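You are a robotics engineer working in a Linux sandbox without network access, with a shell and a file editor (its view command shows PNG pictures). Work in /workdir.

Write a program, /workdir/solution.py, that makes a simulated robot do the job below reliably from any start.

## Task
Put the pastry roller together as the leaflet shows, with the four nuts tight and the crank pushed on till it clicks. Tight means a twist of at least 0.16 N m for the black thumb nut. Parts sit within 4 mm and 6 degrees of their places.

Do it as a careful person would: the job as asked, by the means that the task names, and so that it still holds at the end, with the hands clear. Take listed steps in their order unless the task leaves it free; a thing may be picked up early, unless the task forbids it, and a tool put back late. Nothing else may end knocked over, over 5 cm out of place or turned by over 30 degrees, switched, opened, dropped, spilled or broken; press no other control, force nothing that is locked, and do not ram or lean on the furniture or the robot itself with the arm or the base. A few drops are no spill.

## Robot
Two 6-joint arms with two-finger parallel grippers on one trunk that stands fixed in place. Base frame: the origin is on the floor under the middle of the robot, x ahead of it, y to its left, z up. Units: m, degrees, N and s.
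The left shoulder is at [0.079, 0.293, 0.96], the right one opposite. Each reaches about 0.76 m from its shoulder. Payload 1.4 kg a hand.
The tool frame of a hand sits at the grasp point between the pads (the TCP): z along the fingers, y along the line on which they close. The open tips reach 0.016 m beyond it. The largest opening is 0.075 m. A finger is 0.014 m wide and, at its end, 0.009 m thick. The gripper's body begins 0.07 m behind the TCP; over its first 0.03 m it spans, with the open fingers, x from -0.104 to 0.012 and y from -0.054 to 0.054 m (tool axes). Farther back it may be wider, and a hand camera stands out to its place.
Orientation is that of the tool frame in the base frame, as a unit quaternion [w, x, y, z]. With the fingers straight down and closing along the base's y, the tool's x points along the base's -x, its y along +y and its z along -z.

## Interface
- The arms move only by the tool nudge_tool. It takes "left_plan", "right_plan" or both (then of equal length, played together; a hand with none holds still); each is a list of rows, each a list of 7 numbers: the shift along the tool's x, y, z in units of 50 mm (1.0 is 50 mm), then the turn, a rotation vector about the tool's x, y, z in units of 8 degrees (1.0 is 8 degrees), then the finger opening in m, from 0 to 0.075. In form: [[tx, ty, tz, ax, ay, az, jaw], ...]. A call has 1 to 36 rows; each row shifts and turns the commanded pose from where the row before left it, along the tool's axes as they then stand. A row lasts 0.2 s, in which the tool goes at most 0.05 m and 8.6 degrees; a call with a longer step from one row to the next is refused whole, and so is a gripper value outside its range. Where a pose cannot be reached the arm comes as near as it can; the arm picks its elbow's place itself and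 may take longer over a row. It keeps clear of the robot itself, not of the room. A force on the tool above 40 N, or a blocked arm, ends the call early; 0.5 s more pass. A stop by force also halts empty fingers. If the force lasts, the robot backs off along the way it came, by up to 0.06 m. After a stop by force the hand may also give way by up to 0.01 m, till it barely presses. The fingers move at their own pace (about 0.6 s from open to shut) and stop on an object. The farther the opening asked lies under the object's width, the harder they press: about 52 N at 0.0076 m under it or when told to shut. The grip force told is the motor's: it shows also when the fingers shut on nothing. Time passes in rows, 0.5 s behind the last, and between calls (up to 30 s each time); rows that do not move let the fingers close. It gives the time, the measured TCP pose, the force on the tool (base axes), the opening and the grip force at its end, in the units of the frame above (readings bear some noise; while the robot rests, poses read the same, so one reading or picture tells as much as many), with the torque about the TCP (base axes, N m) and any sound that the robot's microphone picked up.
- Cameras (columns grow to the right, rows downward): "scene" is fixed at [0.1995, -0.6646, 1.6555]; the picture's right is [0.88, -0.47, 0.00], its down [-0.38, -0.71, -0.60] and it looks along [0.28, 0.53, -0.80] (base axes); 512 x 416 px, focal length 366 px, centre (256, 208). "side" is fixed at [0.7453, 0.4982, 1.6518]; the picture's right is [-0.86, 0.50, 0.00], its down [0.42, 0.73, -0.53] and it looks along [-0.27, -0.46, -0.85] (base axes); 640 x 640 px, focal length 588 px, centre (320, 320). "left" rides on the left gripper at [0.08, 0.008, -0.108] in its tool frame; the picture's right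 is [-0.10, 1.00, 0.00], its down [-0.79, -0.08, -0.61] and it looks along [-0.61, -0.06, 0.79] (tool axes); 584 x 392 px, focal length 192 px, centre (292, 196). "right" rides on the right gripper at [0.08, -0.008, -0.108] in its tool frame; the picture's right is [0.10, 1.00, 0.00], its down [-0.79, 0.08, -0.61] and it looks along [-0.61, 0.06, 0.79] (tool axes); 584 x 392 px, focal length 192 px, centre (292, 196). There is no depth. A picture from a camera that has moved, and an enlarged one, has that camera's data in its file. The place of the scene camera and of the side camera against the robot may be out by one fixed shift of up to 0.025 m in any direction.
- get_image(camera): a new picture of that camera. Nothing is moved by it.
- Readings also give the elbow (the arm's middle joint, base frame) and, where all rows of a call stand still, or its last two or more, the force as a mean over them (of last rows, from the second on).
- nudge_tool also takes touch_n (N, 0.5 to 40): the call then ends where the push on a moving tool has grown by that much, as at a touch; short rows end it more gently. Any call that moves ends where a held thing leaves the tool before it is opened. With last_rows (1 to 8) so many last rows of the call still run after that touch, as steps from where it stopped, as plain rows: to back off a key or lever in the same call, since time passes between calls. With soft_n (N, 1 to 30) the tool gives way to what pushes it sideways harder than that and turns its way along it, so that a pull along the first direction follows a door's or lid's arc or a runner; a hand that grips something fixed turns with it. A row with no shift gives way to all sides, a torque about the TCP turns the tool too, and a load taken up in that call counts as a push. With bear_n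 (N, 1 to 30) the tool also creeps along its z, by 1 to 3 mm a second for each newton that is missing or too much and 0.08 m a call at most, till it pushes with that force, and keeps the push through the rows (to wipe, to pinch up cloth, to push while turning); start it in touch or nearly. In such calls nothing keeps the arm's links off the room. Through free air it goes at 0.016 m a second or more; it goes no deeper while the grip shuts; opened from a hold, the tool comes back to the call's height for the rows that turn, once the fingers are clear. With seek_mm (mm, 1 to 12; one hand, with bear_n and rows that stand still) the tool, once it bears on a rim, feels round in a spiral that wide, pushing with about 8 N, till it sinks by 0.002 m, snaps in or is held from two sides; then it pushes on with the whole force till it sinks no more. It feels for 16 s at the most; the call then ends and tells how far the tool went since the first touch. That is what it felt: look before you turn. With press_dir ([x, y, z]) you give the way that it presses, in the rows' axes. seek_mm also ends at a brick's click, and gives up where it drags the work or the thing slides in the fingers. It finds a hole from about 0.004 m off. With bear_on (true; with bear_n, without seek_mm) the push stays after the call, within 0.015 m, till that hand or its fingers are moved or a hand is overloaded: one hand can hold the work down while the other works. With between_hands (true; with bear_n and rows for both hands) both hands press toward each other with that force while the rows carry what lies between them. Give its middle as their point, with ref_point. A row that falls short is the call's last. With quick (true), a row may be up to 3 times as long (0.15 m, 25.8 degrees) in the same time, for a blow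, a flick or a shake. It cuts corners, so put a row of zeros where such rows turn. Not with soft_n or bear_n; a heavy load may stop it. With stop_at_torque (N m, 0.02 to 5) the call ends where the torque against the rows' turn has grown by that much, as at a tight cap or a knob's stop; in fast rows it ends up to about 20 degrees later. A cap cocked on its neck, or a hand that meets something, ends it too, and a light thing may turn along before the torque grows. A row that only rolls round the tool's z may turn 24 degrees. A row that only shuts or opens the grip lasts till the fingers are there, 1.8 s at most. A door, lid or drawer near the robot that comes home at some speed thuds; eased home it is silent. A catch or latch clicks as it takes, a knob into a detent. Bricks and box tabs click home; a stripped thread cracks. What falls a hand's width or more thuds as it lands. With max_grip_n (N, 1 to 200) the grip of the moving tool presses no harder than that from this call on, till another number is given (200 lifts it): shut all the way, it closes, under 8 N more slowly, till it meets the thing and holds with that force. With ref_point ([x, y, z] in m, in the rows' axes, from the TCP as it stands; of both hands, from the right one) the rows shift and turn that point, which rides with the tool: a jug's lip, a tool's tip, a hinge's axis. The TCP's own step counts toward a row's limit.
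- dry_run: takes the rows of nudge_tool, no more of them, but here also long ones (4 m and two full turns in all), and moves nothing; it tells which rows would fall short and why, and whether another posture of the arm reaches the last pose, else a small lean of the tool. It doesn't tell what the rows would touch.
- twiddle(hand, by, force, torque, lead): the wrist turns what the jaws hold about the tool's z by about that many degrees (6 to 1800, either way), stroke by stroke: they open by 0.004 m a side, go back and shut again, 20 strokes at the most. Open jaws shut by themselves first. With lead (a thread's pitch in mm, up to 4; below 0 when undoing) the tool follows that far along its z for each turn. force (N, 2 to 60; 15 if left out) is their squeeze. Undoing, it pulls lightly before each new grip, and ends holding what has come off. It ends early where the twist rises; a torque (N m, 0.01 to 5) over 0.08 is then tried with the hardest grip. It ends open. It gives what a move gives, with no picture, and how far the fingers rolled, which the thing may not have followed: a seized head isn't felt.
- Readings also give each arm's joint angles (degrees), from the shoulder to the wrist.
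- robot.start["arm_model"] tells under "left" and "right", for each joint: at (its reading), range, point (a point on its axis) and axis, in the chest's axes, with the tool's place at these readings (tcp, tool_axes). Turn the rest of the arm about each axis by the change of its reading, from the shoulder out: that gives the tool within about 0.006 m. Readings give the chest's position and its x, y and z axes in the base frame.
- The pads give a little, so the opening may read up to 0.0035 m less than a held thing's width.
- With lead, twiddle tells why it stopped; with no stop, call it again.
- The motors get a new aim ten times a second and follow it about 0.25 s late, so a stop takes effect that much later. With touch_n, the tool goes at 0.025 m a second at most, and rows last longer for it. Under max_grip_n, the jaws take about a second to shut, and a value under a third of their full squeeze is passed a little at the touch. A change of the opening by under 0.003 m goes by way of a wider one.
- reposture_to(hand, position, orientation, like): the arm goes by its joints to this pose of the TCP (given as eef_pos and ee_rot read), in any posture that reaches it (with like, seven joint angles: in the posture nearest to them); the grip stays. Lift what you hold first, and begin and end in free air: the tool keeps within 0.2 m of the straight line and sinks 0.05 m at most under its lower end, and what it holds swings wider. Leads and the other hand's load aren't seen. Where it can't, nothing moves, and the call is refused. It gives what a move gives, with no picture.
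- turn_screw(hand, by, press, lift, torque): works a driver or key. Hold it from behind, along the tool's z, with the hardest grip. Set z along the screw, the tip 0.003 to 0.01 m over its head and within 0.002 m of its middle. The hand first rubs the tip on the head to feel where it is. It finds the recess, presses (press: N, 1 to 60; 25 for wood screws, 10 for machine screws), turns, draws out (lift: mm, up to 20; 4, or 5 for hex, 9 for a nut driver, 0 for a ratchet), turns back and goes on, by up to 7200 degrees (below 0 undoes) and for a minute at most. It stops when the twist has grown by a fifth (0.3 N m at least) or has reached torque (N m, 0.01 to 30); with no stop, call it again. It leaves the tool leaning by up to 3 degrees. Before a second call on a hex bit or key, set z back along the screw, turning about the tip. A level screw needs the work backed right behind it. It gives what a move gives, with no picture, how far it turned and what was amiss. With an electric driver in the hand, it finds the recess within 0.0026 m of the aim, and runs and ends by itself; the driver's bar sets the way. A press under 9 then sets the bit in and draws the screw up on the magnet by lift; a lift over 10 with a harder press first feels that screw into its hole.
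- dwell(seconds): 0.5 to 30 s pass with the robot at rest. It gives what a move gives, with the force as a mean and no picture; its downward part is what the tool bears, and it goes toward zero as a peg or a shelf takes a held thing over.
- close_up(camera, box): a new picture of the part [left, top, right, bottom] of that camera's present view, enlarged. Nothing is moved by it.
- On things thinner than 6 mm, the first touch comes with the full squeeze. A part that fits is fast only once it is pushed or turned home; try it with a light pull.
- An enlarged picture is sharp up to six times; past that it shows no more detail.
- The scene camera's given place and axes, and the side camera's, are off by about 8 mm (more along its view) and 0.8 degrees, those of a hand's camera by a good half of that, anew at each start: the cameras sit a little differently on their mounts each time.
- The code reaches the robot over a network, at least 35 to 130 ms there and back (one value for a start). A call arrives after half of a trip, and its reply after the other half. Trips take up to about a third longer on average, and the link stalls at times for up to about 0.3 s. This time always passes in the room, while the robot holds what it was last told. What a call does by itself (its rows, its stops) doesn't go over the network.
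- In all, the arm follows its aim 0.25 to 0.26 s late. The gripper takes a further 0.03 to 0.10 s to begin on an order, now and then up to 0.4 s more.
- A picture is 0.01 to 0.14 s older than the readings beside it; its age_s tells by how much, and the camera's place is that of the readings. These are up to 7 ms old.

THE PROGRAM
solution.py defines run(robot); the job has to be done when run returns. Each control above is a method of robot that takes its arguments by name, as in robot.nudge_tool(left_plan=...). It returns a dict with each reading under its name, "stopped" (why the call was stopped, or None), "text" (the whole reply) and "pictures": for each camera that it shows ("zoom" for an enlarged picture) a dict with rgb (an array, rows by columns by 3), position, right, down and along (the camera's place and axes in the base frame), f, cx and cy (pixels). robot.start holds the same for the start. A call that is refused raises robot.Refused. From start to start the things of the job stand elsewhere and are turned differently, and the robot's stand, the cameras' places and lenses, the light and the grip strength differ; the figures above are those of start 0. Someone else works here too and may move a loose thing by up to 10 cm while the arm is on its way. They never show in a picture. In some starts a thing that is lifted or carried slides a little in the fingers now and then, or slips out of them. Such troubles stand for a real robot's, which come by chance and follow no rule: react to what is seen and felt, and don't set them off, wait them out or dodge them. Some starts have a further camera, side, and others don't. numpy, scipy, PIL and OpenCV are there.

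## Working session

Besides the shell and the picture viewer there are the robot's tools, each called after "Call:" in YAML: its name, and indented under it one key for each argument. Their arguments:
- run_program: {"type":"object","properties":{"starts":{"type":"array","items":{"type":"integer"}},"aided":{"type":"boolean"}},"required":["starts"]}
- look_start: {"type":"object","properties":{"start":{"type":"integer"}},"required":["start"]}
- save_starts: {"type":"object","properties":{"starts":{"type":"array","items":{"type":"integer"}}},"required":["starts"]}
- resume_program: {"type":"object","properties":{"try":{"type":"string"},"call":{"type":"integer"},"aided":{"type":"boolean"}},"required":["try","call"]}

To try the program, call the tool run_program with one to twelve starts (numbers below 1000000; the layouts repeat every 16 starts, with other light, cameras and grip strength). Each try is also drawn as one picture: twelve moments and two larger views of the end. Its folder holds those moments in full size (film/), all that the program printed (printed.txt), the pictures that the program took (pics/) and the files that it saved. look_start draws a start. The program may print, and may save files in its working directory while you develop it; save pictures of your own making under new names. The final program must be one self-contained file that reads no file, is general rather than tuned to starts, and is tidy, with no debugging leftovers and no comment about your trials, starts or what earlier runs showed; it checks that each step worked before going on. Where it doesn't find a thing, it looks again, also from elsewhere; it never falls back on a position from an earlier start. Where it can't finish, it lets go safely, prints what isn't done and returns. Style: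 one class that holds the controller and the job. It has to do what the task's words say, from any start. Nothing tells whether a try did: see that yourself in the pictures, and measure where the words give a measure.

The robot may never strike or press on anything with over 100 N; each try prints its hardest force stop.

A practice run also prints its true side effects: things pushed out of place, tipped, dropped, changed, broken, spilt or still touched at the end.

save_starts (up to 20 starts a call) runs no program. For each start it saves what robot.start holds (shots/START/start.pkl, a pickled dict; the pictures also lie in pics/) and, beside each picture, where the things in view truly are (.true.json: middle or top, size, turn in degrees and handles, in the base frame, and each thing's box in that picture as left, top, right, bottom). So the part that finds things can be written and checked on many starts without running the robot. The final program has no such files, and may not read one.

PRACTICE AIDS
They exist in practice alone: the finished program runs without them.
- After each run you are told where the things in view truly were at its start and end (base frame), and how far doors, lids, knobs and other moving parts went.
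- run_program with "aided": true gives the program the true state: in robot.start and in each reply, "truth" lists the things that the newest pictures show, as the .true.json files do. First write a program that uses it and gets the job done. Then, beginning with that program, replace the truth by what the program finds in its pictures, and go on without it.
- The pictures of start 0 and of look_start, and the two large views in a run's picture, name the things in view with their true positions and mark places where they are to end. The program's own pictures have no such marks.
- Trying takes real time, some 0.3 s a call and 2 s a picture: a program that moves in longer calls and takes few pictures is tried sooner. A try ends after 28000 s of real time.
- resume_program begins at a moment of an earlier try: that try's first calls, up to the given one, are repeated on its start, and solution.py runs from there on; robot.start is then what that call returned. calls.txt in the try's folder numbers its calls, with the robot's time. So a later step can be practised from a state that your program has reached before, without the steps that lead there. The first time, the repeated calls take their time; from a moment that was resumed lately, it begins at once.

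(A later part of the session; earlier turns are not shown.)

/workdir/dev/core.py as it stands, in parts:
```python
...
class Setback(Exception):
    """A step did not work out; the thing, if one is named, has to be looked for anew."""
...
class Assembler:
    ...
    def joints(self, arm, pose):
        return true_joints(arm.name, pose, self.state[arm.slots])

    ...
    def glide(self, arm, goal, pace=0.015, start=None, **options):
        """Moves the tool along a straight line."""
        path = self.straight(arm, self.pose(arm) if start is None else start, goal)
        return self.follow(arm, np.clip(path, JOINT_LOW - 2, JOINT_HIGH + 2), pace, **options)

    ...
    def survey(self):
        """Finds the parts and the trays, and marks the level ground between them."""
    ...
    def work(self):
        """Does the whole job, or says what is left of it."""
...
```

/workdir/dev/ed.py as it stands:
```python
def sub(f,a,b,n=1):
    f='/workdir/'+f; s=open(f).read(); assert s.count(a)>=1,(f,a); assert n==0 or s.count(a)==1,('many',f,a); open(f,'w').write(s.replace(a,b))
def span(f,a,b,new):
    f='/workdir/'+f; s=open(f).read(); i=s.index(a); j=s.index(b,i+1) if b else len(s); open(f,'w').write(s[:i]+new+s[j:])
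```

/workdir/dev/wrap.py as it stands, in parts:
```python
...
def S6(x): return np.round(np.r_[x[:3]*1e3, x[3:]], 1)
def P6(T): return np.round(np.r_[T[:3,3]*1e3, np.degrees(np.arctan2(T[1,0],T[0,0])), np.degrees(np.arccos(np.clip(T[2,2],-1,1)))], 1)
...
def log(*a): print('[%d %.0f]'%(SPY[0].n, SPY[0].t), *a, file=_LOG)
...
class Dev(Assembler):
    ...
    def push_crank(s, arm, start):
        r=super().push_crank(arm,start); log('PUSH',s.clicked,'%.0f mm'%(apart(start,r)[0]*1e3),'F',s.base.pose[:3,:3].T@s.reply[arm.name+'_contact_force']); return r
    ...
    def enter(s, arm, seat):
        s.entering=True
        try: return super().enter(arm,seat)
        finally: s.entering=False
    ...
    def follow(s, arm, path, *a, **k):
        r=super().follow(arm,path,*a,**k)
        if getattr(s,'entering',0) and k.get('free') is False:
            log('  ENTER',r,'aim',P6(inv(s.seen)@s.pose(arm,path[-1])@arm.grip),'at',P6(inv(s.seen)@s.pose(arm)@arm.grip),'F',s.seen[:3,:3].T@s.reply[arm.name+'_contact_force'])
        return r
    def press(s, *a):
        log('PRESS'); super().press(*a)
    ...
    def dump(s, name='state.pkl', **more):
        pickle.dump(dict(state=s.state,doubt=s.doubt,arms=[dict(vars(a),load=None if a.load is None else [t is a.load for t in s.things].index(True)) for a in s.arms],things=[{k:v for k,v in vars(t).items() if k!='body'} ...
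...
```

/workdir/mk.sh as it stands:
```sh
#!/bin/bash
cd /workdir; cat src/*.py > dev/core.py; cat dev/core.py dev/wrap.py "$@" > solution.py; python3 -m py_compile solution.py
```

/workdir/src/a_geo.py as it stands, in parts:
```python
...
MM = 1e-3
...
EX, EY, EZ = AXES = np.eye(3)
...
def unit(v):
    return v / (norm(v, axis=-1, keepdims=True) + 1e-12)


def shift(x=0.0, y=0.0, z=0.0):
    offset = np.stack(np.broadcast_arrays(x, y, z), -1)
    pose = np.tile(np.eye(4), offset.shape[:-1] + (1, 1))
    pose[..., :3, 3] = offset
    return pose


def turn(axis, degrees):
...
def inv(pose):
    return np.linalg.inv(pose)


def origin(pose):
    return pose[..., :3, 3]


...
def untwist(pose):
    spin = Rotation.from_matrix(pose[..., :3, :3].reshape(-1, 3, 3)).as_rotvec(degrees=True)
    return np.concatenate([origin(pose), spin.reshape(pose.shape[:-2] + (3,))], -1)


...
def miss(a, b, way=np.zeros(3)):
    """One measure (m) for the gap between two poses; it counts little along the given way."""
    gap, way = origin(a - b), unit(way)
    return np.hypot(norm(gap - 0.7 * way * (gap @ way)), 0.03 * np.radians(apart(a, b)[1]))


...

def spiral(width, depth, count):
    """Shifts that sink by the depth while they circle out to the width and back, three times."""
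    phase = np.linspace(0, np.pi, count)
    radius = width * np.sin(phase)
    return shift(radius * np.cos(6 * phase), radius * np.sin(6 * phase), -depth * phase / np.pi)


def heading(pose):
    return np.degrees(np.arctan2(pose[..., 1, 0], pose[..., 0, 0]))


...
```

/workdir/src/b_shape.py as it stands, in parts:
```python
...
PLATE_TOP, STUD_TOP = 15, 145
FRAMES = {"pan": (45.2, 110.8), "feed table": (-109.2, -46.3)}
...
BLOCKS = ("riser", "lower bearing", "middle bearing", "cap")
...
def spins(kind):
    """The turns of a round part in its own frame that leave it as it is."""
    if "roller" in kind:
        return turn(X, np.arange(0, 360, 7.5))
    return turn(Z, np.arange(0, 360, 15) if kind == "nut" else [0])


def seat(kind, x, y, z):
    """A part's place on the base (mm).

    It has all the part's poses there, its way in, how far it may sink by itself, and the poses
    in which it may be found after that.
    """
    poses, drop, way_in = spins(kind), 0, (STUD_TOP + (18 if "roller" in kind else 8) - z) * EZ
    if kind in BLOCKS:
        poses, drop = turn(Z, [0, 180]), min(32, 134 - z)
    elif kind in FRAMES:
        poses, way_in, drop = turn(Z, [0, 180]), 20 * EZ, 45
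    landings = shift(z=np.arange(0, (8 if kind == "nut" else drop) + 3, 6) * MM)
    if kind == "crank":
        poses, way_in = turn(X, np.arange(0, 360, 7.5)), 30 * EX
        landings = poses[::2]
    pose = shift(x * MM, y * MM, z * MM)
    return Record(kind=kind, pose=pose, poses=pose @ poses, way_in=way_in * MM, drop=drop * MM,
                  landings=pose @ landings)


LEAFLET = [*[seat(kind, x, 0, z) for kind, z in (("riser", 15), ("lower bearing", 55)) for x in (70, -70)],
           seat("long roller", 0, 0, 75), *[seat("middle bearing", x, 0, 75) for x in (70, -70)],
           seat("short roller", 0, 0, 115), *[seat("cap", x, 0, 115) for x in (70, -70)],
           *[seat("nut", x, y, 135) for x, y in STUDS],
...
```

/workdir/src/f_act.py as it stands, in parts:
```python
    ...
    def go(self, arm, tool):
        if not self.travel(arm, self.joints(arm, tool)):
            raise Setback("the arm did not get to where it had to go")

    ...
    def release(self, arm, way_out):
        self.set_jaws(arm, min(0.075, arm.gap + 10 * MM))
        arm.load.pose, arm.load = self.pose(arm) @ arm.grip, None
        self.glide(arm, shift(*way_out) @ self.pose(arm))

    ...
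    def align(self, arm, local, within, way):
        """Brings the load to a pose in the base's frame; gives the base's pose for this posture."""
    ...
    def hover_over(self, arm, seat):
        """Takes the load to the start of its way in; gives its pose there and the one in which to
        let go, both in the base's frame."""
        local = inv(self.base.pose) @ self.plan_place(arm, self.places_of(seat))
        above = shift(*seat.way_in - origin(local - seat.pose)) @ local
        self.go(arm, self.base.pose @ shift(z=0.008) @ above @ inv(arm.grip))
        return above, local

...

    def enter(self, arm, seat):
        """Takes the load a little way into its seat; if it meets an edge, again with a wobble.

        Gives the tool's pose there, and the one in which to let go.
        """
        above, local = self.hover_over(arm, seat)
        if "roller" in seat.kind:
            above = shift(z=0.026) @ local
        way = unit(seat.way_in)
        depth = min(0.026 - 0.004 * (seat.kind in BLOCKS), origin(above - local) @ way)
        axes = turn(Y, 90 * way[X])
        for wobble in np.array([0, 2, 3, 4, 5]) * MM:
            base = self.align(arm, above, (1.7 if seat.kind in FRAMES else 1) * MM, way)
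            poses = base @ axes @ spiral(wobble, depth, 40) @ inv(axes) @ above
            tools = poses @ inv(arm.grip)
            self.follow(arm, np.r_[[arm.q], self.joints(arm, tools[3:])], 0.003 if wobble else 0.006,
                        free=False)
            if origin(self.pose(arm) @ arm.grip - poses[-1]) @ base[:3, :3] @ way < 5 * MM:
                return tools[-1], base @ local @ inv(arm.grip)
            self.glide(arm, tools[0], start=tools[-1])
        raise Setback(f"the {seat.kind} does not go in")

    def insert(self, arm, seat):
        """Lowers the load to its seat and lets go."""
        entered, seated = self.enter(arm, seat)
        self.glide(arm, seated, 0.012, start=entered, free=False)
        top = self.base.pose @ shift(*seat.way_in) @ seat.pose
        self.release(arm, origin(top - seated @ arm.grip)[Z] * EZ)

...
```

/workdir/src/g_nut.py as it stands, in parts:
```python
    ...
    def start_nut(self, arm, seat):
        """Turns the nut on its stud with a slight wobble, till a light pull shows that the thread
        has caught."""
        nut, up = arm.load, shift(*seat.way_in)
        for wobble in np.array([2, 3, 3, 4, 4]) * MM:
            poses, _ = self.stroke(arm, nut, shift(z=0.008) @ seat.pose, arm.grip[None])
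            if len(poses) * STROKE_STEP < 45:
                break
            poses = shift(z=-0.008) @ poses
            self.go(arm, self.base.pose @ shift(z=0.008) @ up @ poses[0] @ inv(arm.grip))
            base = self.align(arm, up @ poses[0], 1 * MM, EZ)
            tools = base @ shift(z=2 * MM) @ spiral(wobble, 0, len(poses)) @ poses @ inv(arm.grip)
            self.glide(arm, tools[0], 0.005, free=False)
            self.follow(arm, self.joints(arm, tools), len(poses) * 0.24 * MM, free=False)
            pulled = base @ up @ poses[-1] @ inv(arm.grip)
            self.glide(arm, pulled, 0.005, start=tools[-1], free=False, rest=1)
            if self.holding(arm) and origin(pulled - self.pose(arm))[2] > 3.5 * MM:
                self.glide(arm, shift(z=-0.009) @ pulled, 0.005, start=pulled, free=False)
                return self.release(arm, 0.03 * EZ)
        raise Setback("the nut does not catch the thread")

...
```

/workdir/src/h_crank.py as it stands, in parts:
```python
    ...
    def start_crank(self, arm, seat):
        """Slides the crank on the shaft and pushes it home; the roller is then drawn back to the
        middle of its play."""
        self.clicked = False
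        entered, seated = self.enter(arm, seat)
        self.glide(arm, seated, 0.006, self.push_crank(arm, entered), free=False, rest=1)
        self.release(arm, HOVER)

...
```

```bash
cd /workdir && grep -v "inspect\|sight" runs/037_start28/log.txt | cut -c1-190
```

```text
[2 518]   release nut [ 153.8 -110.2   -0.6   24.     0.3]
[5 521] STEP 16 crank
[9 530] PICK crank right cost 5.7 skew 0 gap 42 tool [ 451.1 -440.6  766.8   91.6  168.7] grip [42.8 50.  10.9]
[12 533]   settle 1 [-0.5  0.6 -2.   0.3 -0.3 -0.1] -> [-1.9 -0.1 -1.6 -0.5 -0.3  0.1]
[13 535]   shut 20.9
[19 545] base right pic 19 score 0.74 share 0.10 innov [-0.8  0.6  0.3  0.1 -0.   0. ] -> [312.35 -61.22 739.46  80.94] 
[23 549]   settle 4 [-1.8 -2.9 -8.2  0.1  0.6  0.5] -> [ 0.3  1.3 -0.4  0.   0.1 -0.1]
[25 549] base right pic 25 score 0.78 share 0.11 innov [-0.8  1.5  0.3 -0.   0.1 -0. ] -> [312.3  -61.31 739.64  81.  ] 
[26 551]   ENTER True aim [88.  0. 75. -0.  0.] at [99.3 -0.1 74.4  0.6  2.2] F [ 3.6  -0.34 -1.3 ]
[29 552] base right pic 29 score 0.76 share 0.10 innov [-0.2  0.7  0.5  0.   0.  -0. ] -> [312.26 -61.32 739.68  81.02] 
[33 556]   settle 4 [-1.1 -2.2 -4.2 -0.3 -0.6 -0. ] -> [ 0.2 -0.9  2.2  0.1 -0.2 -0. ]
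[35 556] base right pic 35 score 0.78 share 0.11 innov [-0.8 -0.4  0.5  0.   0.  -0. ] -> [312.37 -61.44 739.68  81.01] 
[39 561]   settle 4 [-0.4  0.1  2.4  0.1 -0.4 -0.1] -> [-0.5  0.9  1.4  0.  -0.1 -0.3]
[41 561] base right pic 41 score 0.80 share 0.11 innov [ 0.1  0.4  0.9  0.   0.  -0. ] -> [312.35 -61.39 739.66  81.01] 
[45 565]   settle 4 [ 0.3  0.3  1.9  0.3 -0.3 -0.3] -> [ 0.3  0.8  2.2 -0.   0.2 -0.1]
[47 565] base right pic 47 score 0.78 share 0.11 innov [-0.2 -0.   0.4  0.  -0.  -0. ] -> [312.37 -61.43 739.66  81.  ] 
[51 569]   settle 4 [ 0.   1.1  1.9 -0.   0.2 -0.1] -> [-0.6  0.4 -1.2 -0.  -0.1 -0.1]
[52 572]   ENTER True aim [88.  0. 75. -0.  0.] at [88.3 -1.  75.  -0.2  0.1] F [ 1.4  -1.19 -0.1 ]
[55 576]    NOTE heard snap
[55 576] PUSH True 18 mm F [ 4.68 -0.78 -1.6 ]
[56 578]   release crank [86.4  1.3 75.9  0.3  0.7]
[61 590] base left pic 61 score 0.45 share 0.76 innov [-1.3 -0.4  0.4  0.1 -0.1 -0. ] -> [312.43 -61.96 739.61  80.95] 
[61 590] SEATED crank [   2.     0.3    0.9 -105.     0.1    0.9] merits [0.51 0.49 0.48 0.46 0.61 0.62 0.56 0.44 0.44 0.46 0.48 0.47]
[61 590] DUMP 17
[64 599] base right pic 64 score 0.54 share 0.72 innov [ 0.3  0.3  0.7 -0.   0.2  0.1] -> [312.64 -61.51 739.72  81.02] 
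```

```bash
cd /workdir && python3 - <<'EOF'
import sys; sys.path.insert(0,'/workdir/dev')
from ed import *
span('src/a_geo.py','def spiral(','def heading','''def spiral(width, count, turns=3):
    """Shifts in the x-y plane that circle out to the width and back."""
    phase = np.linspace(0, np.pi, count)
    radius = width * np.sin(phase)
    return shift(radius * np.cos(2 * turns * phase), radius * np.sin(2 * turns * phase))


''')
sub('src/g_nut.py','spiral(wobble, 0, len(poses))','spiral(wobble, len(poses))')
span('src/b_shape.py','def seat(kind','LEAFLET = ','''def seat(kind, x, y, z):
    """A part's place on the base (mm).

    It has all the part's poses there, its way in, the distance at which the part meets a rim if
    it is off, how far it may sink by itself, and the poses in which it may be found after that.
    """
    poses, way_in, rim, drop = spins(kind), (STUD_TOP + 8 - z) * EZ, STUD_TOP - z, 0
    if kind in BLOCKS:
        poses, drop = turn(Z, [0, 180]), min(32, 134 - z)
    elif kind in FRAMES:
        poses, way_in, rim, drop = turn(Z, [0, 180]), 20 * EZ, 7, 45
    elif "roller" in kind:
        way_in, rim = way_in + 10 * EZ, 14
    landings = shift(z=np.arange(0, (8 if kind == "nut" else drop) + 3, 6) * MM)
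    if kind == "crank":
        poses, way_in, rim = turn(X, np.arange(0, 360, 7.5)), 30 * EX, 16
        landings = poses[::2]
    pose = shift(x * MM, y * MM, z * MM)
    return Record(kind=kind, pose=pose, poses=pose @ poses, way_in=way_in * MM, rim=rim * MM,
                  drop=drop * MM, landings=pose @ landings)


''')
span('src/f_act.py','    def enter(self','    def insert(','''    def enter(self, arm, seat):
        """Takes the load a little way into its seat; if it meets the rim, again with a wobble.

        Gives the tool's pose there, and the one in which to let go.
        """
        above, local = self.hover_over(arm, seat)
        way, axes = unit(seat.way_in), turn(Y, 90 * (seat.kind == "crank"))
        if "roller" in seat.kind:
            above = shift(z=0.026) @ local
        start, end = origin(np.array([above, local]) - seat.pose) @ way
        distances = np.r_[np.linspace(start, seat.rim - 2 * MM, 6)[1:],
                          np.linspace(seat.rim - 2 * MM, seat.rim - 7 * MM, 60), seat.rim - 13 * MM]
        for wobble in np.array([0, 3, 3, 4, 5, 5]) * MM:
            base = self.align(arm, above, (1.7 if seat.kind in FRAMES else 1) * MM + wobble / 4, way)
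            steps = shift(z=np.maximum(distances, end) - start)
            steps[5:-1] = steps[5:-1] @ spiral(wobble, 60, 5)
            poses = base @ axes @ steps @ inv(axes) @ above
            tools = poses @ inv(arm.grip)
            self.follow(arm, np.r_[[arm.q], self.joints(arm, tools)], 0.003 if wobble else 0.006,
                        free=False)
            if origin(self.pose(arm) @ arm.grip - poses[-1]) @ base[:3, :3] @ way < 5 * MM:
                return tools[-1], base @ local @ inv(arm.grip)
            self.glide(arm, base @ above @ inv(arm.grip), start=tools[-1])
        raise Setback(f"the {seat.kind} does not go in")

''')
sub('src/h_crank.py','self.glide(arm, seated, 0.006, self.push_crank(arm, entered), free=False, rest=1)','self.glide(arm, seated, 0.006, self.push_crank(arm, entered), free=False, rest=1)')
sub('dev/wrap.py','''    def press(s, *a):''','''    def glide(s, arm, goal, *a, **k):
        r=super().glide(arm,goal,*a,**k)
        if not r or miss(s.pose(arm),goal)>5*MM: log('    glide',r,'off',S6(np.r_[origin(s.pose(arm)-goal),untwist(inv(goal)@s.pose(arm))[3:]]),'F',s.reply[arm.name+'_contact_force'])
        return r
    def press(s, *a):''')
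EOF
cat > dev/r6.py <<'EOF'
def run(robot):
    a=Dev(robot)
    try:
        a.work()
    except Exception: print(traceback.format_exc()[-500:]); a.dump()
    import resource; log('END cpu %.0f mem %.0f'%(time.process_time(),resource.getrusage(0).ru_maxrss/1e3))
EOF
python3 - <<'EOF'
import sys; sys.path.insert(0,'/workdir/dev')
from ed import *
sub('dev/wrap.py','''    def press(s, *a):''','''    def survey(s):
        super().survey()
        for t in s.things: log('thing',t.kind,P6(t.pose),'%.2f'%getattr(t,'merit',0),'%.2f'%getattr(t,'stub',0))
        s.dump('s0.pkl'); log('DUMP',0)
    def press(s, *a):''')
EOF
./mk.sh dev/r6.py; df -h /workdir | tail -1; du -sh runs
```

```text
/dev/vda        252G  2.8G   79G   4% /
1.3G	runs
```

```bash
cd /workdir && python3 - <<'EOF'
import sys; sys.path.insert(0,'/workdir/dev')
from ed import *
sub('src/b_shape.py','way_in, rim = way_in + 10 * EZ, 14','way_in, rim = way_in + 10 * EZ, 19')
sub('src/f_act.py','''        above = shift(*seat.way_in - origin(local - seat.pose)) @ local
''','''        above = shift(*(seat.way_in - origin(local - seat.pose)).clip(0)) @ local
''')
sub('src/f_act.py','self.release(arm, origin(top - seated @ arm.grip)[Z] * EZ)','self.release(arm, max(0.03, origin(top - seated @ arm.grip)[Z]) * EZ)')
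EOF
./mk.sh dev/r6.py; cat dev/lay.py | head -20
```

```text
import json,glob,numpy as np
for s in range(16):
    th={}
    for f in glob.glob(f'shots/{s}/pics/*.true.json'):
        d=json.load(open(f))
        L=d if isinstance(d,list) else d.get('things',d)
        for t in L: th[(t['name'],tuple(np.round(t.get('centre',t.get('top')),3)))]=t
    out=[]
    for (n,c),t in sorted(th.items()):
        out.append('%s(%.0f,%.0f,%.0f|%s)'%({'pastry roller base':'BASE','black thumb nut':'n','riser block':'R','lower bearing':'L','middle bearing':'M','bearing cap':'C','long drive roller':'LR','short top roller':'SR','feed table':'FT','flour pan':'P'}.get(n,n),c[0]*1e3,c[1]*1e3,c[2]*1e3,t.get('yaw')))
    print(s,'side' if glob.glob(f'shots/{s}/pics/*side.png') else '',' '.join(out))
```

Call:
run_program:
  starts: [32,36,40,47]

```text
start 32: the program ran to its end; ended at 1871 s after 932 calls; force stops 0; side effects: none; picture: runs/038_start32/film.png
truly, at the start (base frame, m): pastry roller base middle [0.421, -0.153, 0.812], turned 173.0 degrees; riser block middle [0.386, 0.248, 0.764], turned -156.0 degrees; riser block middle [0.637, -0.156, 0.76], turned -153.0 degrees; lower bearing middle [0.551, 0.212, 0.754], turned 45.0 degrees; lower bearing middle [0.66, 0.385, 0.75], turned 43.0 degrees; middle bearing middle [0.537, 0.397, 0.76], turned -85.0 degrees; middle bearing middle [0.707, -0.054, 0.76], turned -21.0 degrees; bearing cap middle [0.483, 0.141, 0.754], turned -173.0 degrees; bearing cap middle [0.504, 0.277, 0.754], turned 86.0 degrees; long drive roller middle [0.396, -0.491, 0.767], turned -171.0 degrees; short top roller middle [0.469, -0.47, 0.767], turned -171.0 degrees; feed table middle [0.628, -0.262, 0.787], turned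 175.0 degrees; flour pan middle [0.538, -0.405, 0.757], turned -81.0 degrees; black thumb nut middle [0.385, 0.366, 0.749], turned 37.0 degrees; black thumb nut middle [0.572, -0.043, 0.749], turned -73.0 degrees; black thumb nut middle [0.454, 0.056, 0.753], turned 50.0 degrees
truly, at the end (base frame, m): pastry roller base middle [0.421, -0.153, 0.812], turned 173.0 degrees; riser block middle [0.352, -0.144, 0.776], turned 173.0 degrees; riser block middle [0.491, -0.161, 0.776], turned -7.0 degrees; lower bearing middle [0.352, -0.144, 0.806], turned -7.0 degrees; lower bearing middle [0.491, -0.162, 0.806], turned 173.0 degrees; middle bearing middle [0.351, -0.144, 0.836], turned 173.0 degrees; middle bearing middle [0.491, -0.161, 0.836], turned -7.0 degrees; bearing cap middle [0.351, -0.144, 0.866], turned 173.0 degrees; bearing cap middle [0.491, -0.161, 0.866], turned 173.0 degrees; long drive roller middle [0.421, -0.153, 0.816], turned 83.0 degrees; short top roller middle [0.43, -0.153, 0.856], turned 83.0 degrees; feed table middle [0.431, -0.076, 0.803], turned 174.0 degrees; flour pan middle [0.411, -0.229, 0.769], turned -7.0 degrees; black thumb nut middle [0.493, -0.133, 0.885], turned 32.0 degrees; black thumb nut middle [0.487, -0.189, 0.885], turned 140.0 degrees; black thumb nut middle [0.348, -0.172, 0.885], turned -149.0 degrees
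[211] the arm did not get to where it had to go
[212] the arm did not get to where it had to go
[224] the fingers did not close on the long roller
[315] the arm did not get to where it had to go
[427] the fingers did not close on the nut
[547] the base is not where it was
[621] the fingers did not close on the nut

start 36: the program ran to its end; ended at 1868 s after 1014 calls; force stops 0; side effects: none; picture: runs/038_start36/film.png
truly, at the start (base frame, m): pastry roller base middle [0.404, -0.11, 0.812], turned -92.0 degrees; riser block middle [0.497, 0.315, 0.764], turned -85.0 degrees; riser block middle [0.44, 0.125, 0.764], turned -90.0 degrees; lower bearing middle [0.378, 0.027, 0.75], turned 79.0 degrees; lower bearing middle [0.416, 0.245, 0.754], turned -94.0 degrees; middle bearing middle [0.552, 0.245, 0.764], turned -90.0 degrees; middle bearing middle [0.29, 0.424, 0.76], turned -157.0 degrees; bearing cap middle [0.668, 0.08, 0.75], turned 11.0 degrees; bearing cap middle [0.522, 0.179, 0.754], turned -10.0 degrees; long drive roller middle [0.336, -0.417, 0.767], turned 180.0 degrees; short top roller middle [0.411, -0.408, 0.767], turned 180.0 degrees; feed table middle [0.606, -0.049, 0.787], turned -77.0 degrees; flour pan middle [0.543, -0.367, 0.757], turned 43.0 degrees; black thumb nut middle [0.593, 0.393, 0.749], turned -167.0 degrees; black thumb nut middle [0.388, 0.204, 0.753], turned 6.0 degrees; black thumb nut middle [0.392, 0.301, 0.753], turned -128.0 degrees
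truly, at the end (base frame, m): pastry roller base middle [0.404, -0.11, 0.812], turned -92.0 degrees; riser block middle [0.407, -0.04, 0.776], turned -92.0 degrees; riser block middle [0.403, -0.179, 0.776], turned -91.0 degrees; lower bearing middle [0.403, -0.18, 0.806], turned 89.0 degrees; lower bearing middle [0.407, -0.039, 0.806], turned -92.0 degrees; middle bearing middle [0.403, -0.18, 0.836], turned -92.0 degrees; middle bearing middle [0.407, -0.04, 0.836], turned -92.0 degrees; bearing cap middle [0.407, -0.039, 0.866], turned 88.0 degrees; bearing cap middle [0.403, -0.18, 0.866], turned 88.0 degrees; long drive roller middle [0.405, -0.112, 0.816], turned 178.0 degrees; short top roller middle [0.406, -0.101, 0.856], turned 178.0 degrees; feed table middle [0.606, -0.049, 0.787], turned -77.0 degrees; flour pan middle [0.543, -0.367, 0.757], turned 43.0 degrees; black thumb nut middle [0.378, -0.039, 0.893], turned 52.0 degrees; black thumb nut middle [0.43, -0.181, 0.885], turned -22.0 degrees; black thumb nut middle [0.374, -0.179, 0.885], turned -74.0 degrees
[308] the cap is not where it was
[323] the fingers did not close on the cap
[361] the fingers did not close on the cap
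[623] the nut is not on the base
[693] the nut is not on the base
[733] the nut is not tight
[740] the arm did not get to where it had to go
[747] the arm did not get to where it had to go
[876] no grasp for the nut is within reach
[897] the fingers did not close on the nut
[991] the arm did not get to where it had to go
[1002] the nut is not tight
[1009] the arm did not get to where it had to go
Stopped because the arm did not get to where it had to go. Not fitted: nut, pan, feed table, crank

start 40: the program ran to its end; ended at 1586 s after 739 calls; force stops 0; side effects: pr pan is still touched; picture: runs/038_start40/film.png
truly, at the start (base frame, m): pastry roller base middle [0.367, -0.261, 0.812], turned 88.0 degrees; riser block middle [0.302, 0.17, 0.764], turned -110.0 degrees; riser block middle [0.357, -0.014, 0.764], turned 66.0 degrees; lower bearing middle [0.39, 0.035, 0.754], turned -90.0 degrees; lower bearing middle [0.448, -0.115, 0.75], turned -77.0 degrees; middle bearing middle [0.594, 0.099, 0.76], turned 160.0 degrees; middle bearing middle [0.612, -0.005, 0.76], turned 166.0 degrees; bearing cap middle [0.501, 0.121, 0.754], turned 31.0 degrees; bearing cap middle [0.41, 0.27, 0.75], turned 81.0 degrees; long drive roller middle [0.286, -0.567, 0.767], turned 180.0 degrees; short top roller middle [0.361, -0.558, 0.767], turned 180.0 degrees; feed table middle [0.491, -0.518, 0.791], turned 21.0 degrees; flour pan middle [0.6, -0.323, 0.753], turned 96.0 degrees; black thumb nut middle [0.271, 0.272, 0.749], turned 170.0 degrees; black thumb nut middle [0.361, 0.103, 0.753], turned 180.0 degrees; black thumb nut middle [0.257, 0.061, 0.753], turned -10.0 degrees
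truly, at the end (base frame, m): pastry roller base middle [0.367, -0.261, 0.812], turned 88.0 degrees; riser block middle [0.363, -0.331, 0.776], turned 88.0 degrees; riser block middle [0.369, -0.192, 0.776], turned 88.0 degrees; lower bearing middle [0.369, -0.191, 0.806], turned -92.0 degrees; lower bearing middle [0.363, -0.33, 0.806], turned -92.0 degrees; middle bearing middle [0.365, -0.331, 0.836], turned 88.0 degrees; middle bearing middle [0.37, -0.191, 0.836], turned 88.0 degrees; bearing cap middle [0.37, -0.192, 0.866], turned 88.0 degrees; bearing cap middle [0.365, -0.33, 0.866], turned 88.0 degrees; long drive roller middle [0.367, -0.258, 0.816], turned -2.0 degrees; short top roller middle [0.368, -0.267, 0.856], turned -2.0 degrees; feed table middle [0.491, -0.518, 0.791], turned 21.0 degrees; flour pan middle [0.169, -0.464, 0.974], turned -51.0 degrees; black thumb nut middle [0.392, -0.332, 0.885], turned -174.0 degrees; black thumb nut middle [0.336, -0.33, 0.885], turned -131.0 degrees; black thumb nut middle [0.397, -0.192, 0.885], turned 124.0 degrees
[112] the lower bearing is not where it was
[678] the pan does not sit in the hand as it should
[737] the pan is out of reach
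[737] the pan is out of reach
[737] the pan is out of reach
[737] the pan is out of reach
Stopped because the pan is out of reach. Not fitted: pan, feed table, crank

start 47: the program ran to its end; ended at 2217 s after 1225 calls; force stops 0; side effects: none; picture: runs/038_start47/film.png
truly, at the start (base frame, m): pastry roller base middle [0.4, -0.237, 0.812], turned 175.0 degrees; riser block middle [0.318, 0.3, 0.76], turned 167.0 degrees; riser block middle [0.485, 0.024, 0.764], turned 110.0 degrees; lower bearing middle [0.517, 0.154, 0.754], turned 70.0 degrees; lower bearing middle [0.699, 0.072, 0.75], turned 177.0 degrees; middle bearing middle [0.64, 0.222, 0.76], turned -147.0 degrees; middle bearing middle [0.537, 0.21, 0.764], turned -90.0 degrees; bearing cap middle [0.607, -0.122, 0.75], turned 3.0 degrees; bearing cap middle [0.563, 0.044, 0.754], turned 2.0 degrees; long drive roller middle [0.343, -0.514, 0.767], turned 179.0 degrees; short top roller middle [0.418, -0.505, 0.767], turned 179.0 degrees; feed table middle [0.547, -0.447, 0.791], turned 128.0 degrees; flour pan middle [0.651, -0.242, 0.753], turned -61.0 degrees; black thumb nut middle [0.395, -0.073, 0.749], turned -33.0 degrees; black thumb nut middle [0.33, 0.05, 0.753], turned -93.0 degrees; black thumb nut middle [0.335, 0.136, 0.753], turned -95.0 degrees
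truly, at the end (base frame, m): pastry roller base middle [0.4, -0.237, 0.812], turned 175.0 degrees; riser block middle [0.47, -0.242, 0.776], turned 175.0 degrees; riser block middle [0.33, -0.232, 0.776], turned 176.0 degrees; lower bearing middle [0.33, -0.231, 0.806], turned -4.0 degrees; lower bearing middle [0.47, -0.243, 0.806], turned -4.0 degrees; middle bearing middle [0.331, -0.231, 0.836], turned 175.0 degrees; middle bearing middle [0.47, -0.242, 0.836], turned 175.0 degrees; bearing cap middle [0.331, -0.231, 0.866], turned 175.0 degrees; bearing cap middle [0.47, -0.243, 0.866], turned -4.0 degrees; long drive roller middle [0.4, -0.237, 0.816], turned 86.0 degrees; short top roller middle [0.407, -0.238, 0.856], turned 85.0 degrees; feed table middle [0.407, -0.16, 0.803], turned 176.0 degrees; flour pan middle [0.394, -0.313, 0.769], turned -5.0 degrees; black thumb nut middle [0.328, -0.259, 0.885], turned 143.0 degrees; black thumb nut middle [0.332, -0.203, 0.885], turned -28.0 degrees; black thumb nut middle [0.467, -0.27, 0.885], turned -136.0 degrees
[154] the fingers did not close on the lower bearing
[177] the lower bearing is not where it was
[190] the fingers did not close on the lower bearing
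[396] the fingers did not close on the cap
[412] the fingers did not close on the cap
[428] the fingers did not close on the cap
[443] the fingers did not close on the cap
[458] the fingers did not close on the cap
[871] the fingers did not close on the feed table
[951] the crank cannot be brought to its place
[1004] the crank cannot be brought to its place
[1058] the crank cannot be brought to its place
[1113] the crank cannot be brought to its place
[1169] the crank cannot be brought to its place
Stopped because the crank cannot be brought to its place. Not fitted: crank
```

```bash
cd /workdir; cat > dev/L <<'EOF'
#!/bin/bash
# L run from to [extra grep -v]
awk -F'[][ ]' -v a=$2 -v b=$3 '$2>=a && $2<=b' /workdir/runs/$1/log.txt | grep -v -E "${4:-XXXX}" | sed -E 's/  +/ /g; s/\[ /[/g' | cut -c1-170
EOF
chmod +x dev/L; dev/L 038_start32 196 228; echo; dev/L 038_start32 305 318; echo; dev/L 038_start32 420 428; echo;  dev/L 038_start32 540 550; echo; dev/L 038_start32 614 622; echo; dev/L 038_start32 880 940 inspect
```

```text
[196 333] base right pic 196 score 0.58 share 0.82 innov [-0.1 -0.8 0.7 -0. 0.1 0.2] -> [415.94 -151.51 742.18 172.91] 
[197 340] ENTER True aim [-70. 0. 132. -0. 0.] at [-69. -0.1 133.2 -0.5 0.1] F [-1.19 -0.14 -2.4 ]
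[198 342] release lower bearing [-69.6 -1.7 74.6 -0.2 0.4]
[201 345] base right pic 201 score 0.57 share 0.79 innov [0.1 -0.2 0.4 -0.2 -0. -0.1] -> [415.93 -151.56 742.13 172.87] 
[201 345] SEATED lower bearing [-0.6 -0.1 -0.3 -0.4 0.2 0.4] merits [0.72 0.68 0.43 0.36 0.33 0.22]
[201 345] DUMP 4
[201 345] STEP 4 long roller
[204 356] sight long roller pic 204 merit 0.67 score 0.67 share 0.87 moved [-2.1 1.6 -2.2 -0. -0.5 0.1] 
[204 356] sight short roller pic 204 merit 0.67 score 0.67 share 0.65 moved [-1.6 0.3 -5. -0. 0.1 0.3] 
[204 356] PICK long roller right cost 20.9 skew 0 gap 59 tool [388.1 -471.3 778.8 97.2 163.3] grip [-15.7 1.1 8.6]
[207 360] settle 1 [0.8 -2.9 0.3 0.7 0.2 0.4] -> [-0. 2.5 0.7 -0.4 -0.2 -0.3]
[208 362] shut 38.1
[209 364] glide True off [1.1 -2.1 -16. -0. -0.5 0. ] F [0.1, 0.2, -5.3]
[210 364] inspect long roller pic 210 merit 0.61 score 0.61 share 0.71 gap 38.1 moved [0.1 0.3 2. 0. 1.3 -0.2] 
[211 367] NOTE right hand out of reach, approached as far as the arm can row 4 (row 4: joint 4 at its end (1 is at the shoulder); short by 0.023 m and 3.0 degrees)
[211 367] drive failed right [-35. 46.3 60.6 85.7 -5.7 41.5] [15.47 61.48 52.46 51.29 -8.91 115.72]
[211 367] SETBACK the arm did not get to where it had to go
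[212 369] NOTE right hand out of reach, approached as far as the arm can row 2 (row 2: joint 4 at its end (1 is at the shoulder); short by 0.01 m and 1.0 degrees)
[212 369] drive failed right [-31.6 46. 55. 85.9 -6. 46.4] [15.47 61.48 52.46 51.29 -8.91 115.72]
[212 369] SETBACK the arm did not get to where it had to go
[214 376] release long roller [-172.2 -66.1 24.1 82. 14.8]
[216 379] glide True off [3.6 1.4 12.6 -1.7 1.1 -0.3] F [0.2, 0.5, -1.4]
[217 379] sight long roller pic 217 merit 0.66 score 0.67 share 0.75 moved [2.1 -11. -1.1 0. -0.3 -0.7] 
[217 379] STEP 4 long roller
[220 389] sight long roller pic 220 merit 0.55 score 0.62 share 0.99 moved [0.7 -2.3 -1.5 0. 0.2 0.4] 
[220 389] sight nut pic 220 merit 0.58 score 0.60 share 0.68 moved [-1.8 -3. -1. 0.1 0.5 -0. ] 
[220 389] PICK long roller right cost 6.9 skew 0 gap 59 tool [577.6 -118. 769.8 -103.4 163.3] grip [14.3 1.1 8.6]
[221 391] glide True off [-1.5 -2.2 -5.9 -0.6 0.5 0.2] F [-2.5, -1.0, -1.1]
[222 392] glide True off [3.6 1.4 9.7 0.8 -0.4 -0.3] F [0.7, 1.0, 1.1]
[224 394] glide True off [-1.6 0.8 -9.2 -0.5 0.4 -0.2] F [-2.0, -0.4, -0.2]
[224 394] SETBACK the fingers did not close on the long roller

[305 522] base right pic 305 score 0.61 share 0.38 innov [1.1 -0.6 0.5 -0.3 -0.1 0. ] -> [416.19 -153.21 740.58 172.59] 
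[305 522] SEATED middle bearing [-0.1 0.3 0.2 0.1 -0.3 -0.6] merits [0.82 0.81 0.42 0.38 0.29 0.24]
[305 522] DUMP 7
[305 522] STEP 7 short roller
[308 532] sight short roller pic 308 merit 0.62 score 0.62 share 1.00 moved [2.5 -2.4 0.7 -0. -1.1 -0.7] 
[308 532] sight pan pic 308 merit 0.76 score 0.78 share 0.93 moved [-3.5 4.8 -3. 0.6 0.1 -0.5] 
[308 532] PICK short roller right cost 17.8 skew 0 gap 59 tool [459.3 -460.8 777.5 98.7 173.1] grip [-16.8 0. 8.9]
[311 536] settle 1 [1.5 0.8 -1. 0. -0.1 0.1] -> [-1.8 0.1 1.2 0.1 -0.2 0.3]
[312 538] shut 38.3
[313 540] glide True off [-3.6 2.2 -15.6 1.1 0.6 -0.1] F [1.7, -1.0, -5.6]
[314 540] inspect short roller pic 314 merit 0.55 score 0.56 share 0.85 gap 38.3 moved [1.9 0.4 0.6 0.1 0.2 -0.9] 
[315 543] NOTE right hand out of reach, approached as far as the arm can row 4 (row 4: joint 4 at its end (1 is at the shoulder); short by 0.007 m and 0.0 degrees)
[315 543] drive failed right [-28.4 50.6 45.8 86.2 -6. 47.3] [13.89 62.41 48.67 57.64 -3.65 114.47]
[315 543] SETBACK the arm did not get to where it had to go
[317 550] glide True off [-3. -2.8 -6.1 0.9 -0.9 0.3] F [-3.9, -1.3, -4.0]
[317 550] release short roller [-172.1 -37.9 20.6 82.1 6.6]

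[422 703] sight nut pic 422 merit 0.59 score 0.59 share 1.00 moved [0.9 4.4 1.4 0.7 0.2 -0. ] 
[422 703] PICK nut right cost 10.5 skew 0 gap 48 tool [447.4 59.8 769.6 105. 179.4] grip [-0. 0. 23.]
[424 706] glide True off [1.8 0.2 5.7 -0.7 0.1 0.2] F [-0.1, -0.4, 0.2]
[425 707] glide True off [-4.2 -2.4 -4.5 1.2 -0.7 -0.2] F [-2.1, -2.5, 0.7]
[427 710] SETBACK the fingers did not close on the nut

[540 1010] inspect nut pic 540 merit 0.79 score 0.79 share 1.00 gap 26.7 moved [0.4 0.1 -0.5 0.1 -0.3 -0. ] 
[541 1010] base left pic 541 score 0.55 share 0.68 innov [1.4 1.6 -0. -0.2 -0.5 -0.1] -> [416.25 -152.46 740.12 172.95] 
[542 1012] glide True off [-8.5 14.4 -14.7 -3.2 3.1 0.7] F [-0.3, 1.6, 1.7]
[543 1013] glide True off [-9. 14.6 -15.5 -3.3 3.3 0.5] F [-0.4, 2.7, 8.2]
[544 1014] glide True off [-9.5 15.2 -17.3 -3.2 3.4 0.9] F [-1.7, 1.6, 13.6]
[545 1016] glide True off [-11.6 15.6 -19. -3.5 3.8 0.6] F [2.2, -2.5, 18.7]
[545 1016] settle 4 [11.8 12. 10.6 -3.1 2.4 0.5] -> [18.9 12.6 14.9 -3.5 3.8 0.6]
[546 1016] inspect nut pic 546 merit 0.80 score 0.80 share 1.00 gap 26.7 moved [0.1 0. -0.2 0.1 0. -0. ] 
[547 1016] base left pic 547 score 0.25 share 0.67 innov [-1.9 -0.7 -1.6 -0.4 -0.1 -0.1] -> [416.25 -152.46 740.12 172.95] FAILED
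[547 1016] SETBACK the base is not where it was
[548 1018] glide True off [-0.6 0.2 -30. 0.3 -0.2 -0.3] F [0.8, 0.1, 19.9]
[549 1020] glide True off [-1.2 1.1 -31.3 0.1 -0. -0.1] F [2.0, -1.6, 20.5]
[550 1021] NOTE left hand out of reach, approached as far as the arm can row 1 (row 1: joint 4 at its end (1 is at the shoulder); short by 0.004 m and 1.0 degrees)
[550 1021] glide False off [-0.2 0.3 -30. -0.1 0.1 0. ] F [0.8, -0.2, 21.1]

[614 1160] base right pic 614 score 0.52 share 0.73 innov [0.4 0.1 0.6 0.1 -0. -0.2] -> [414.9 -152.2 740.08 172.92] 
[614 1160] SEATED nut [-1.6 0.9 2.9 -0.5 0.1 0. ] merits [0.64 0.67]
[614 1160] DUMP 12
[614 1160] STEP 12 nut
[617 1166] sight nut pic 617 merit 0.62 score 0.68 share 1.00 moved [-12.3 3.1 -1.1 0. -0. 0. ] 
[617 1166] PICK nut right cost 10.3 skew 0 gap 48 tool [549.1 -41.7 762.5 -164.8 150.7] grip [-4.3 -1.2 21.8]
[618 1167] glide True off [-3.9 -1.6 -10. -0.1 1.2 -0.3] F [4.1, 1.0, -1.4]
[619 1168] glide True off [3.7 2.3 9.4 -0.1 -1. 0.2] F [0.9, 0.3, -0.2]
[621 1170] glide True off [-1.1 -1.3 -4.9 0.3 0.3 0.2] F [-2.2, -1.5, -1.1]
[621 1170] SETBACK the fingers did not close on the nut

[882 1794] sight crank pic 882 merit 0.52 score 0.52 share 1.00 moved [1.9 -1.9 -1.6 -0.9 -0.4 0.5] 
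[882 1794] PICK crank right cost 14.8 skew 0 gap 40 tool [553.6 -512.5 770. -169.5 153.3] grip [10. -4.5 12.8]
[885 1798] settle 1 [0.3 -1.5 -2.7 0.6 0. 0.1] -> [0.4 -1.2 0.6 0.1 0.1 -0. ]
[886 1800] shut 19.5
[887 1801] glide True off [-2.7 3.7 -10.2 -0.8 1.1 0.4] F [3.0, -2.2, -2.5]
[890 1807] release crank [-162.4 218.9 16.2 52.3 2.1]
[893 1810] sight crank pic 893 merit 0.66 score 0.66 share 0.95 moved [0.5 -0.7 0.5 -0.7 -0.4 0.5] 
[896 1816] sight crank pic 896 merit 0.56 score 0.57 share 1.00 moved [0.2 2. -2.1 -0.9 -1.1 -0.4] 
[896 1816] PICK crank right cost 15.3 skew 0 gap 42 tool [554.5 -458.8 764.7 44.7 173. ] grip [45.2 50. 10.9]
[898 1820] settle 0 [1.5 -0.4 -0. 0.1 0.1 -0.1] -> [1.5 -0.4 -0. 0.1 0.1 -0.1]
[899 1821] shut 20.8
[900 1822] glide True off [-1.6 -0.5 -8.9 0.4 -0.3 0.2] F [2.1, -1.2, -0.6]
[905 1837] base right pic 905 score 0.56 share 0.27 innov [0. -1.2 -0.5 -0.1 0. 0.4] -> [415.74 -152.75 740.02 172.8 ] 
[906 1838] NOTE right hand out of reach, approached as far as the arm can row 1 (row 1: the arm would meet the robot's body; short by 0.007 m and 1.0 degrees)
[906 1838] glide False off [-2.5 -0.1 6.2 -0.5 -1.1 -0.1] F [0.1, 0.7, -1.2]
[906 1838] settle 1 [-2.2 7.2 -7.7 -0.5 -1.2 -0.1] -> [-1.7 4.7 -4.5 -0.5 -1.1 -0.1]
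[908 1838] base right pic 908 score 0.56 share 0.26 innov [-0.2 -0.5 -0.1 -0.1 0. 0.2] -> [415.77 -152.79 740.06 172.85] 
[909 1840] NOTE right hand out of reach, approached as far as the arm can row 1 (row 1: the arm would meet the robot's body; short by 0.006 m and 2.0 degrees)
[909 1840] glide False off [-2.1 -0.7 4.5 -1.1 -0.8 -0.4] F [0.2, 1.1, -0.8]
[909 1840] settle 1 [-1.9 4.1 -4.5 -1. -1.2 -0.5] -> [-1.5 3.8 -2.9 -1.1 -0.8 -0.4]
[911 1840] base right pic 911 score 0.56 share 0.27 innov [-0.2 -0.4 -0.4 -0.1 0.1 0.2] -> [415.78 -152.87 740.01 172.9 ] 
[912 1841] NOTE right hand out of reach, approached as far as the arm can row 1 (row 1: the arm would meet the robot's body; short by 0.005 m and 2.0 degrees)
[912 1841] glide False off [-2.1 -0.4 4.9 -1.4 -0.7 -0.5] F [-0.1, 0.3, -0.2]
[912 1841] settle 1 [-1.3 3.9 -3.4 -1.4 -0.7 -0.5] -> [-1.3 3.9 -3.4 -1.4 -0.7 -0.5]
[914 1841] base right pic 914 score 0.57 share 0.26 innov [-0.2 -0.3 -0.4 -0.1 0.1 0.1] -> [415.79 -152.92 739.95 172.94] 
[915 1842] NOTE right hand out of reach, approached as far as the arm can row 1 (row 1: the arm would meet the robot's body; short by 0.006 m and 2.0 degrees)
[915 1842] glide False off [-2. -0.3 5. -1.7 -0.7 -0.7] F [-0.1, -0.7, 0.0]
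[915 1842] settle 1 [-1.3 3.9 -3.6 -1.7 -0.7 -0.7] -> [-1.3 3.9 -3.6 -1.7 -0.7 -0.7]
[916 1843] NOTE right hand out of reach, approached as far as the arm can row 1 (row 1: the arm would meet the robot's body; short by 0.005 m and 2.0 degrees)
[916 1843] ENTER False aim [87. -0. 75. 0. 45.] at [116.5 2.1 78.6 -0.3 46.8] F [0.76 -0.41 0.5 ]
[917 1844] NOTE right hand out of reach, approached as far as the arm can row 1 (row 1: the arm would meet the robot's body; short by 0.005 m and 0.0 degrees)
[917 1844] glide False off [-8. -2.3 4.8 -2.4 -0.3 -0.7] F [3.1, 1.4, -0.6]
[919 1844] base right pic 919 score 0.54 share 0.24 innov [1.2 -2.2 -0.3 -0.1 -0. 0.4] -> [415.54 -152.72 739.91 173.02] 
[921 1846] NOTE right hand out of reach, approached as far as the arm can row 1 (row 1: the arm would meet the robot's body; short by 0.007 m and 1.0 degrees)
[921 1846] glide False off [-3.6 -0.6 1.1 -0.4 0. -0.1] F [0.6, 0.2, -1.5]
[921 1846] settle 2 [-6.3 6.4 -1.5 -2.6 -0.5 -0.5] -> [-3.4 1.6 -0.6 -0.4 0. -0.1]
[923 1846] base right pic 923 score 0.55 share 0.26 innov [-0.4 -0.6 -0.2 -0.1 0. 0.1] -> [415.62 -152.71 739.89 173.03] 
[924 1854] ENTER True aim [87. -0. 75. 0. 45.] at [89. 1.9 72.8 -0.5 44.7] F [1.15 1.35 -0.7 ]
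[925 1855] NOTE heard snap
[925 1855] PUSH True 6 mm F [2.85 0.55 -1.3 ]
[926 1856] release crank [86.4 0. 72.8 -0.1 44.5]
[930 1866] base right pic 930 score 0.60 share 0.52 innov [-1.2 -0.7 0.6 -0.2 -0.2 -0.5] -> [416.21 -152.64 740.2 172.89] 
[930 1866] SEATED crank [1.4 0.3 -1.1 -96.4 1. 0.6] merits [0.26 0.29 0.29 0.36 0.36 0.55 0.55 0.36 0.36 0.34 0.31 0.32]
[930 1866] DUMP 17
[932 1871] END cpu 155 mem 480
```

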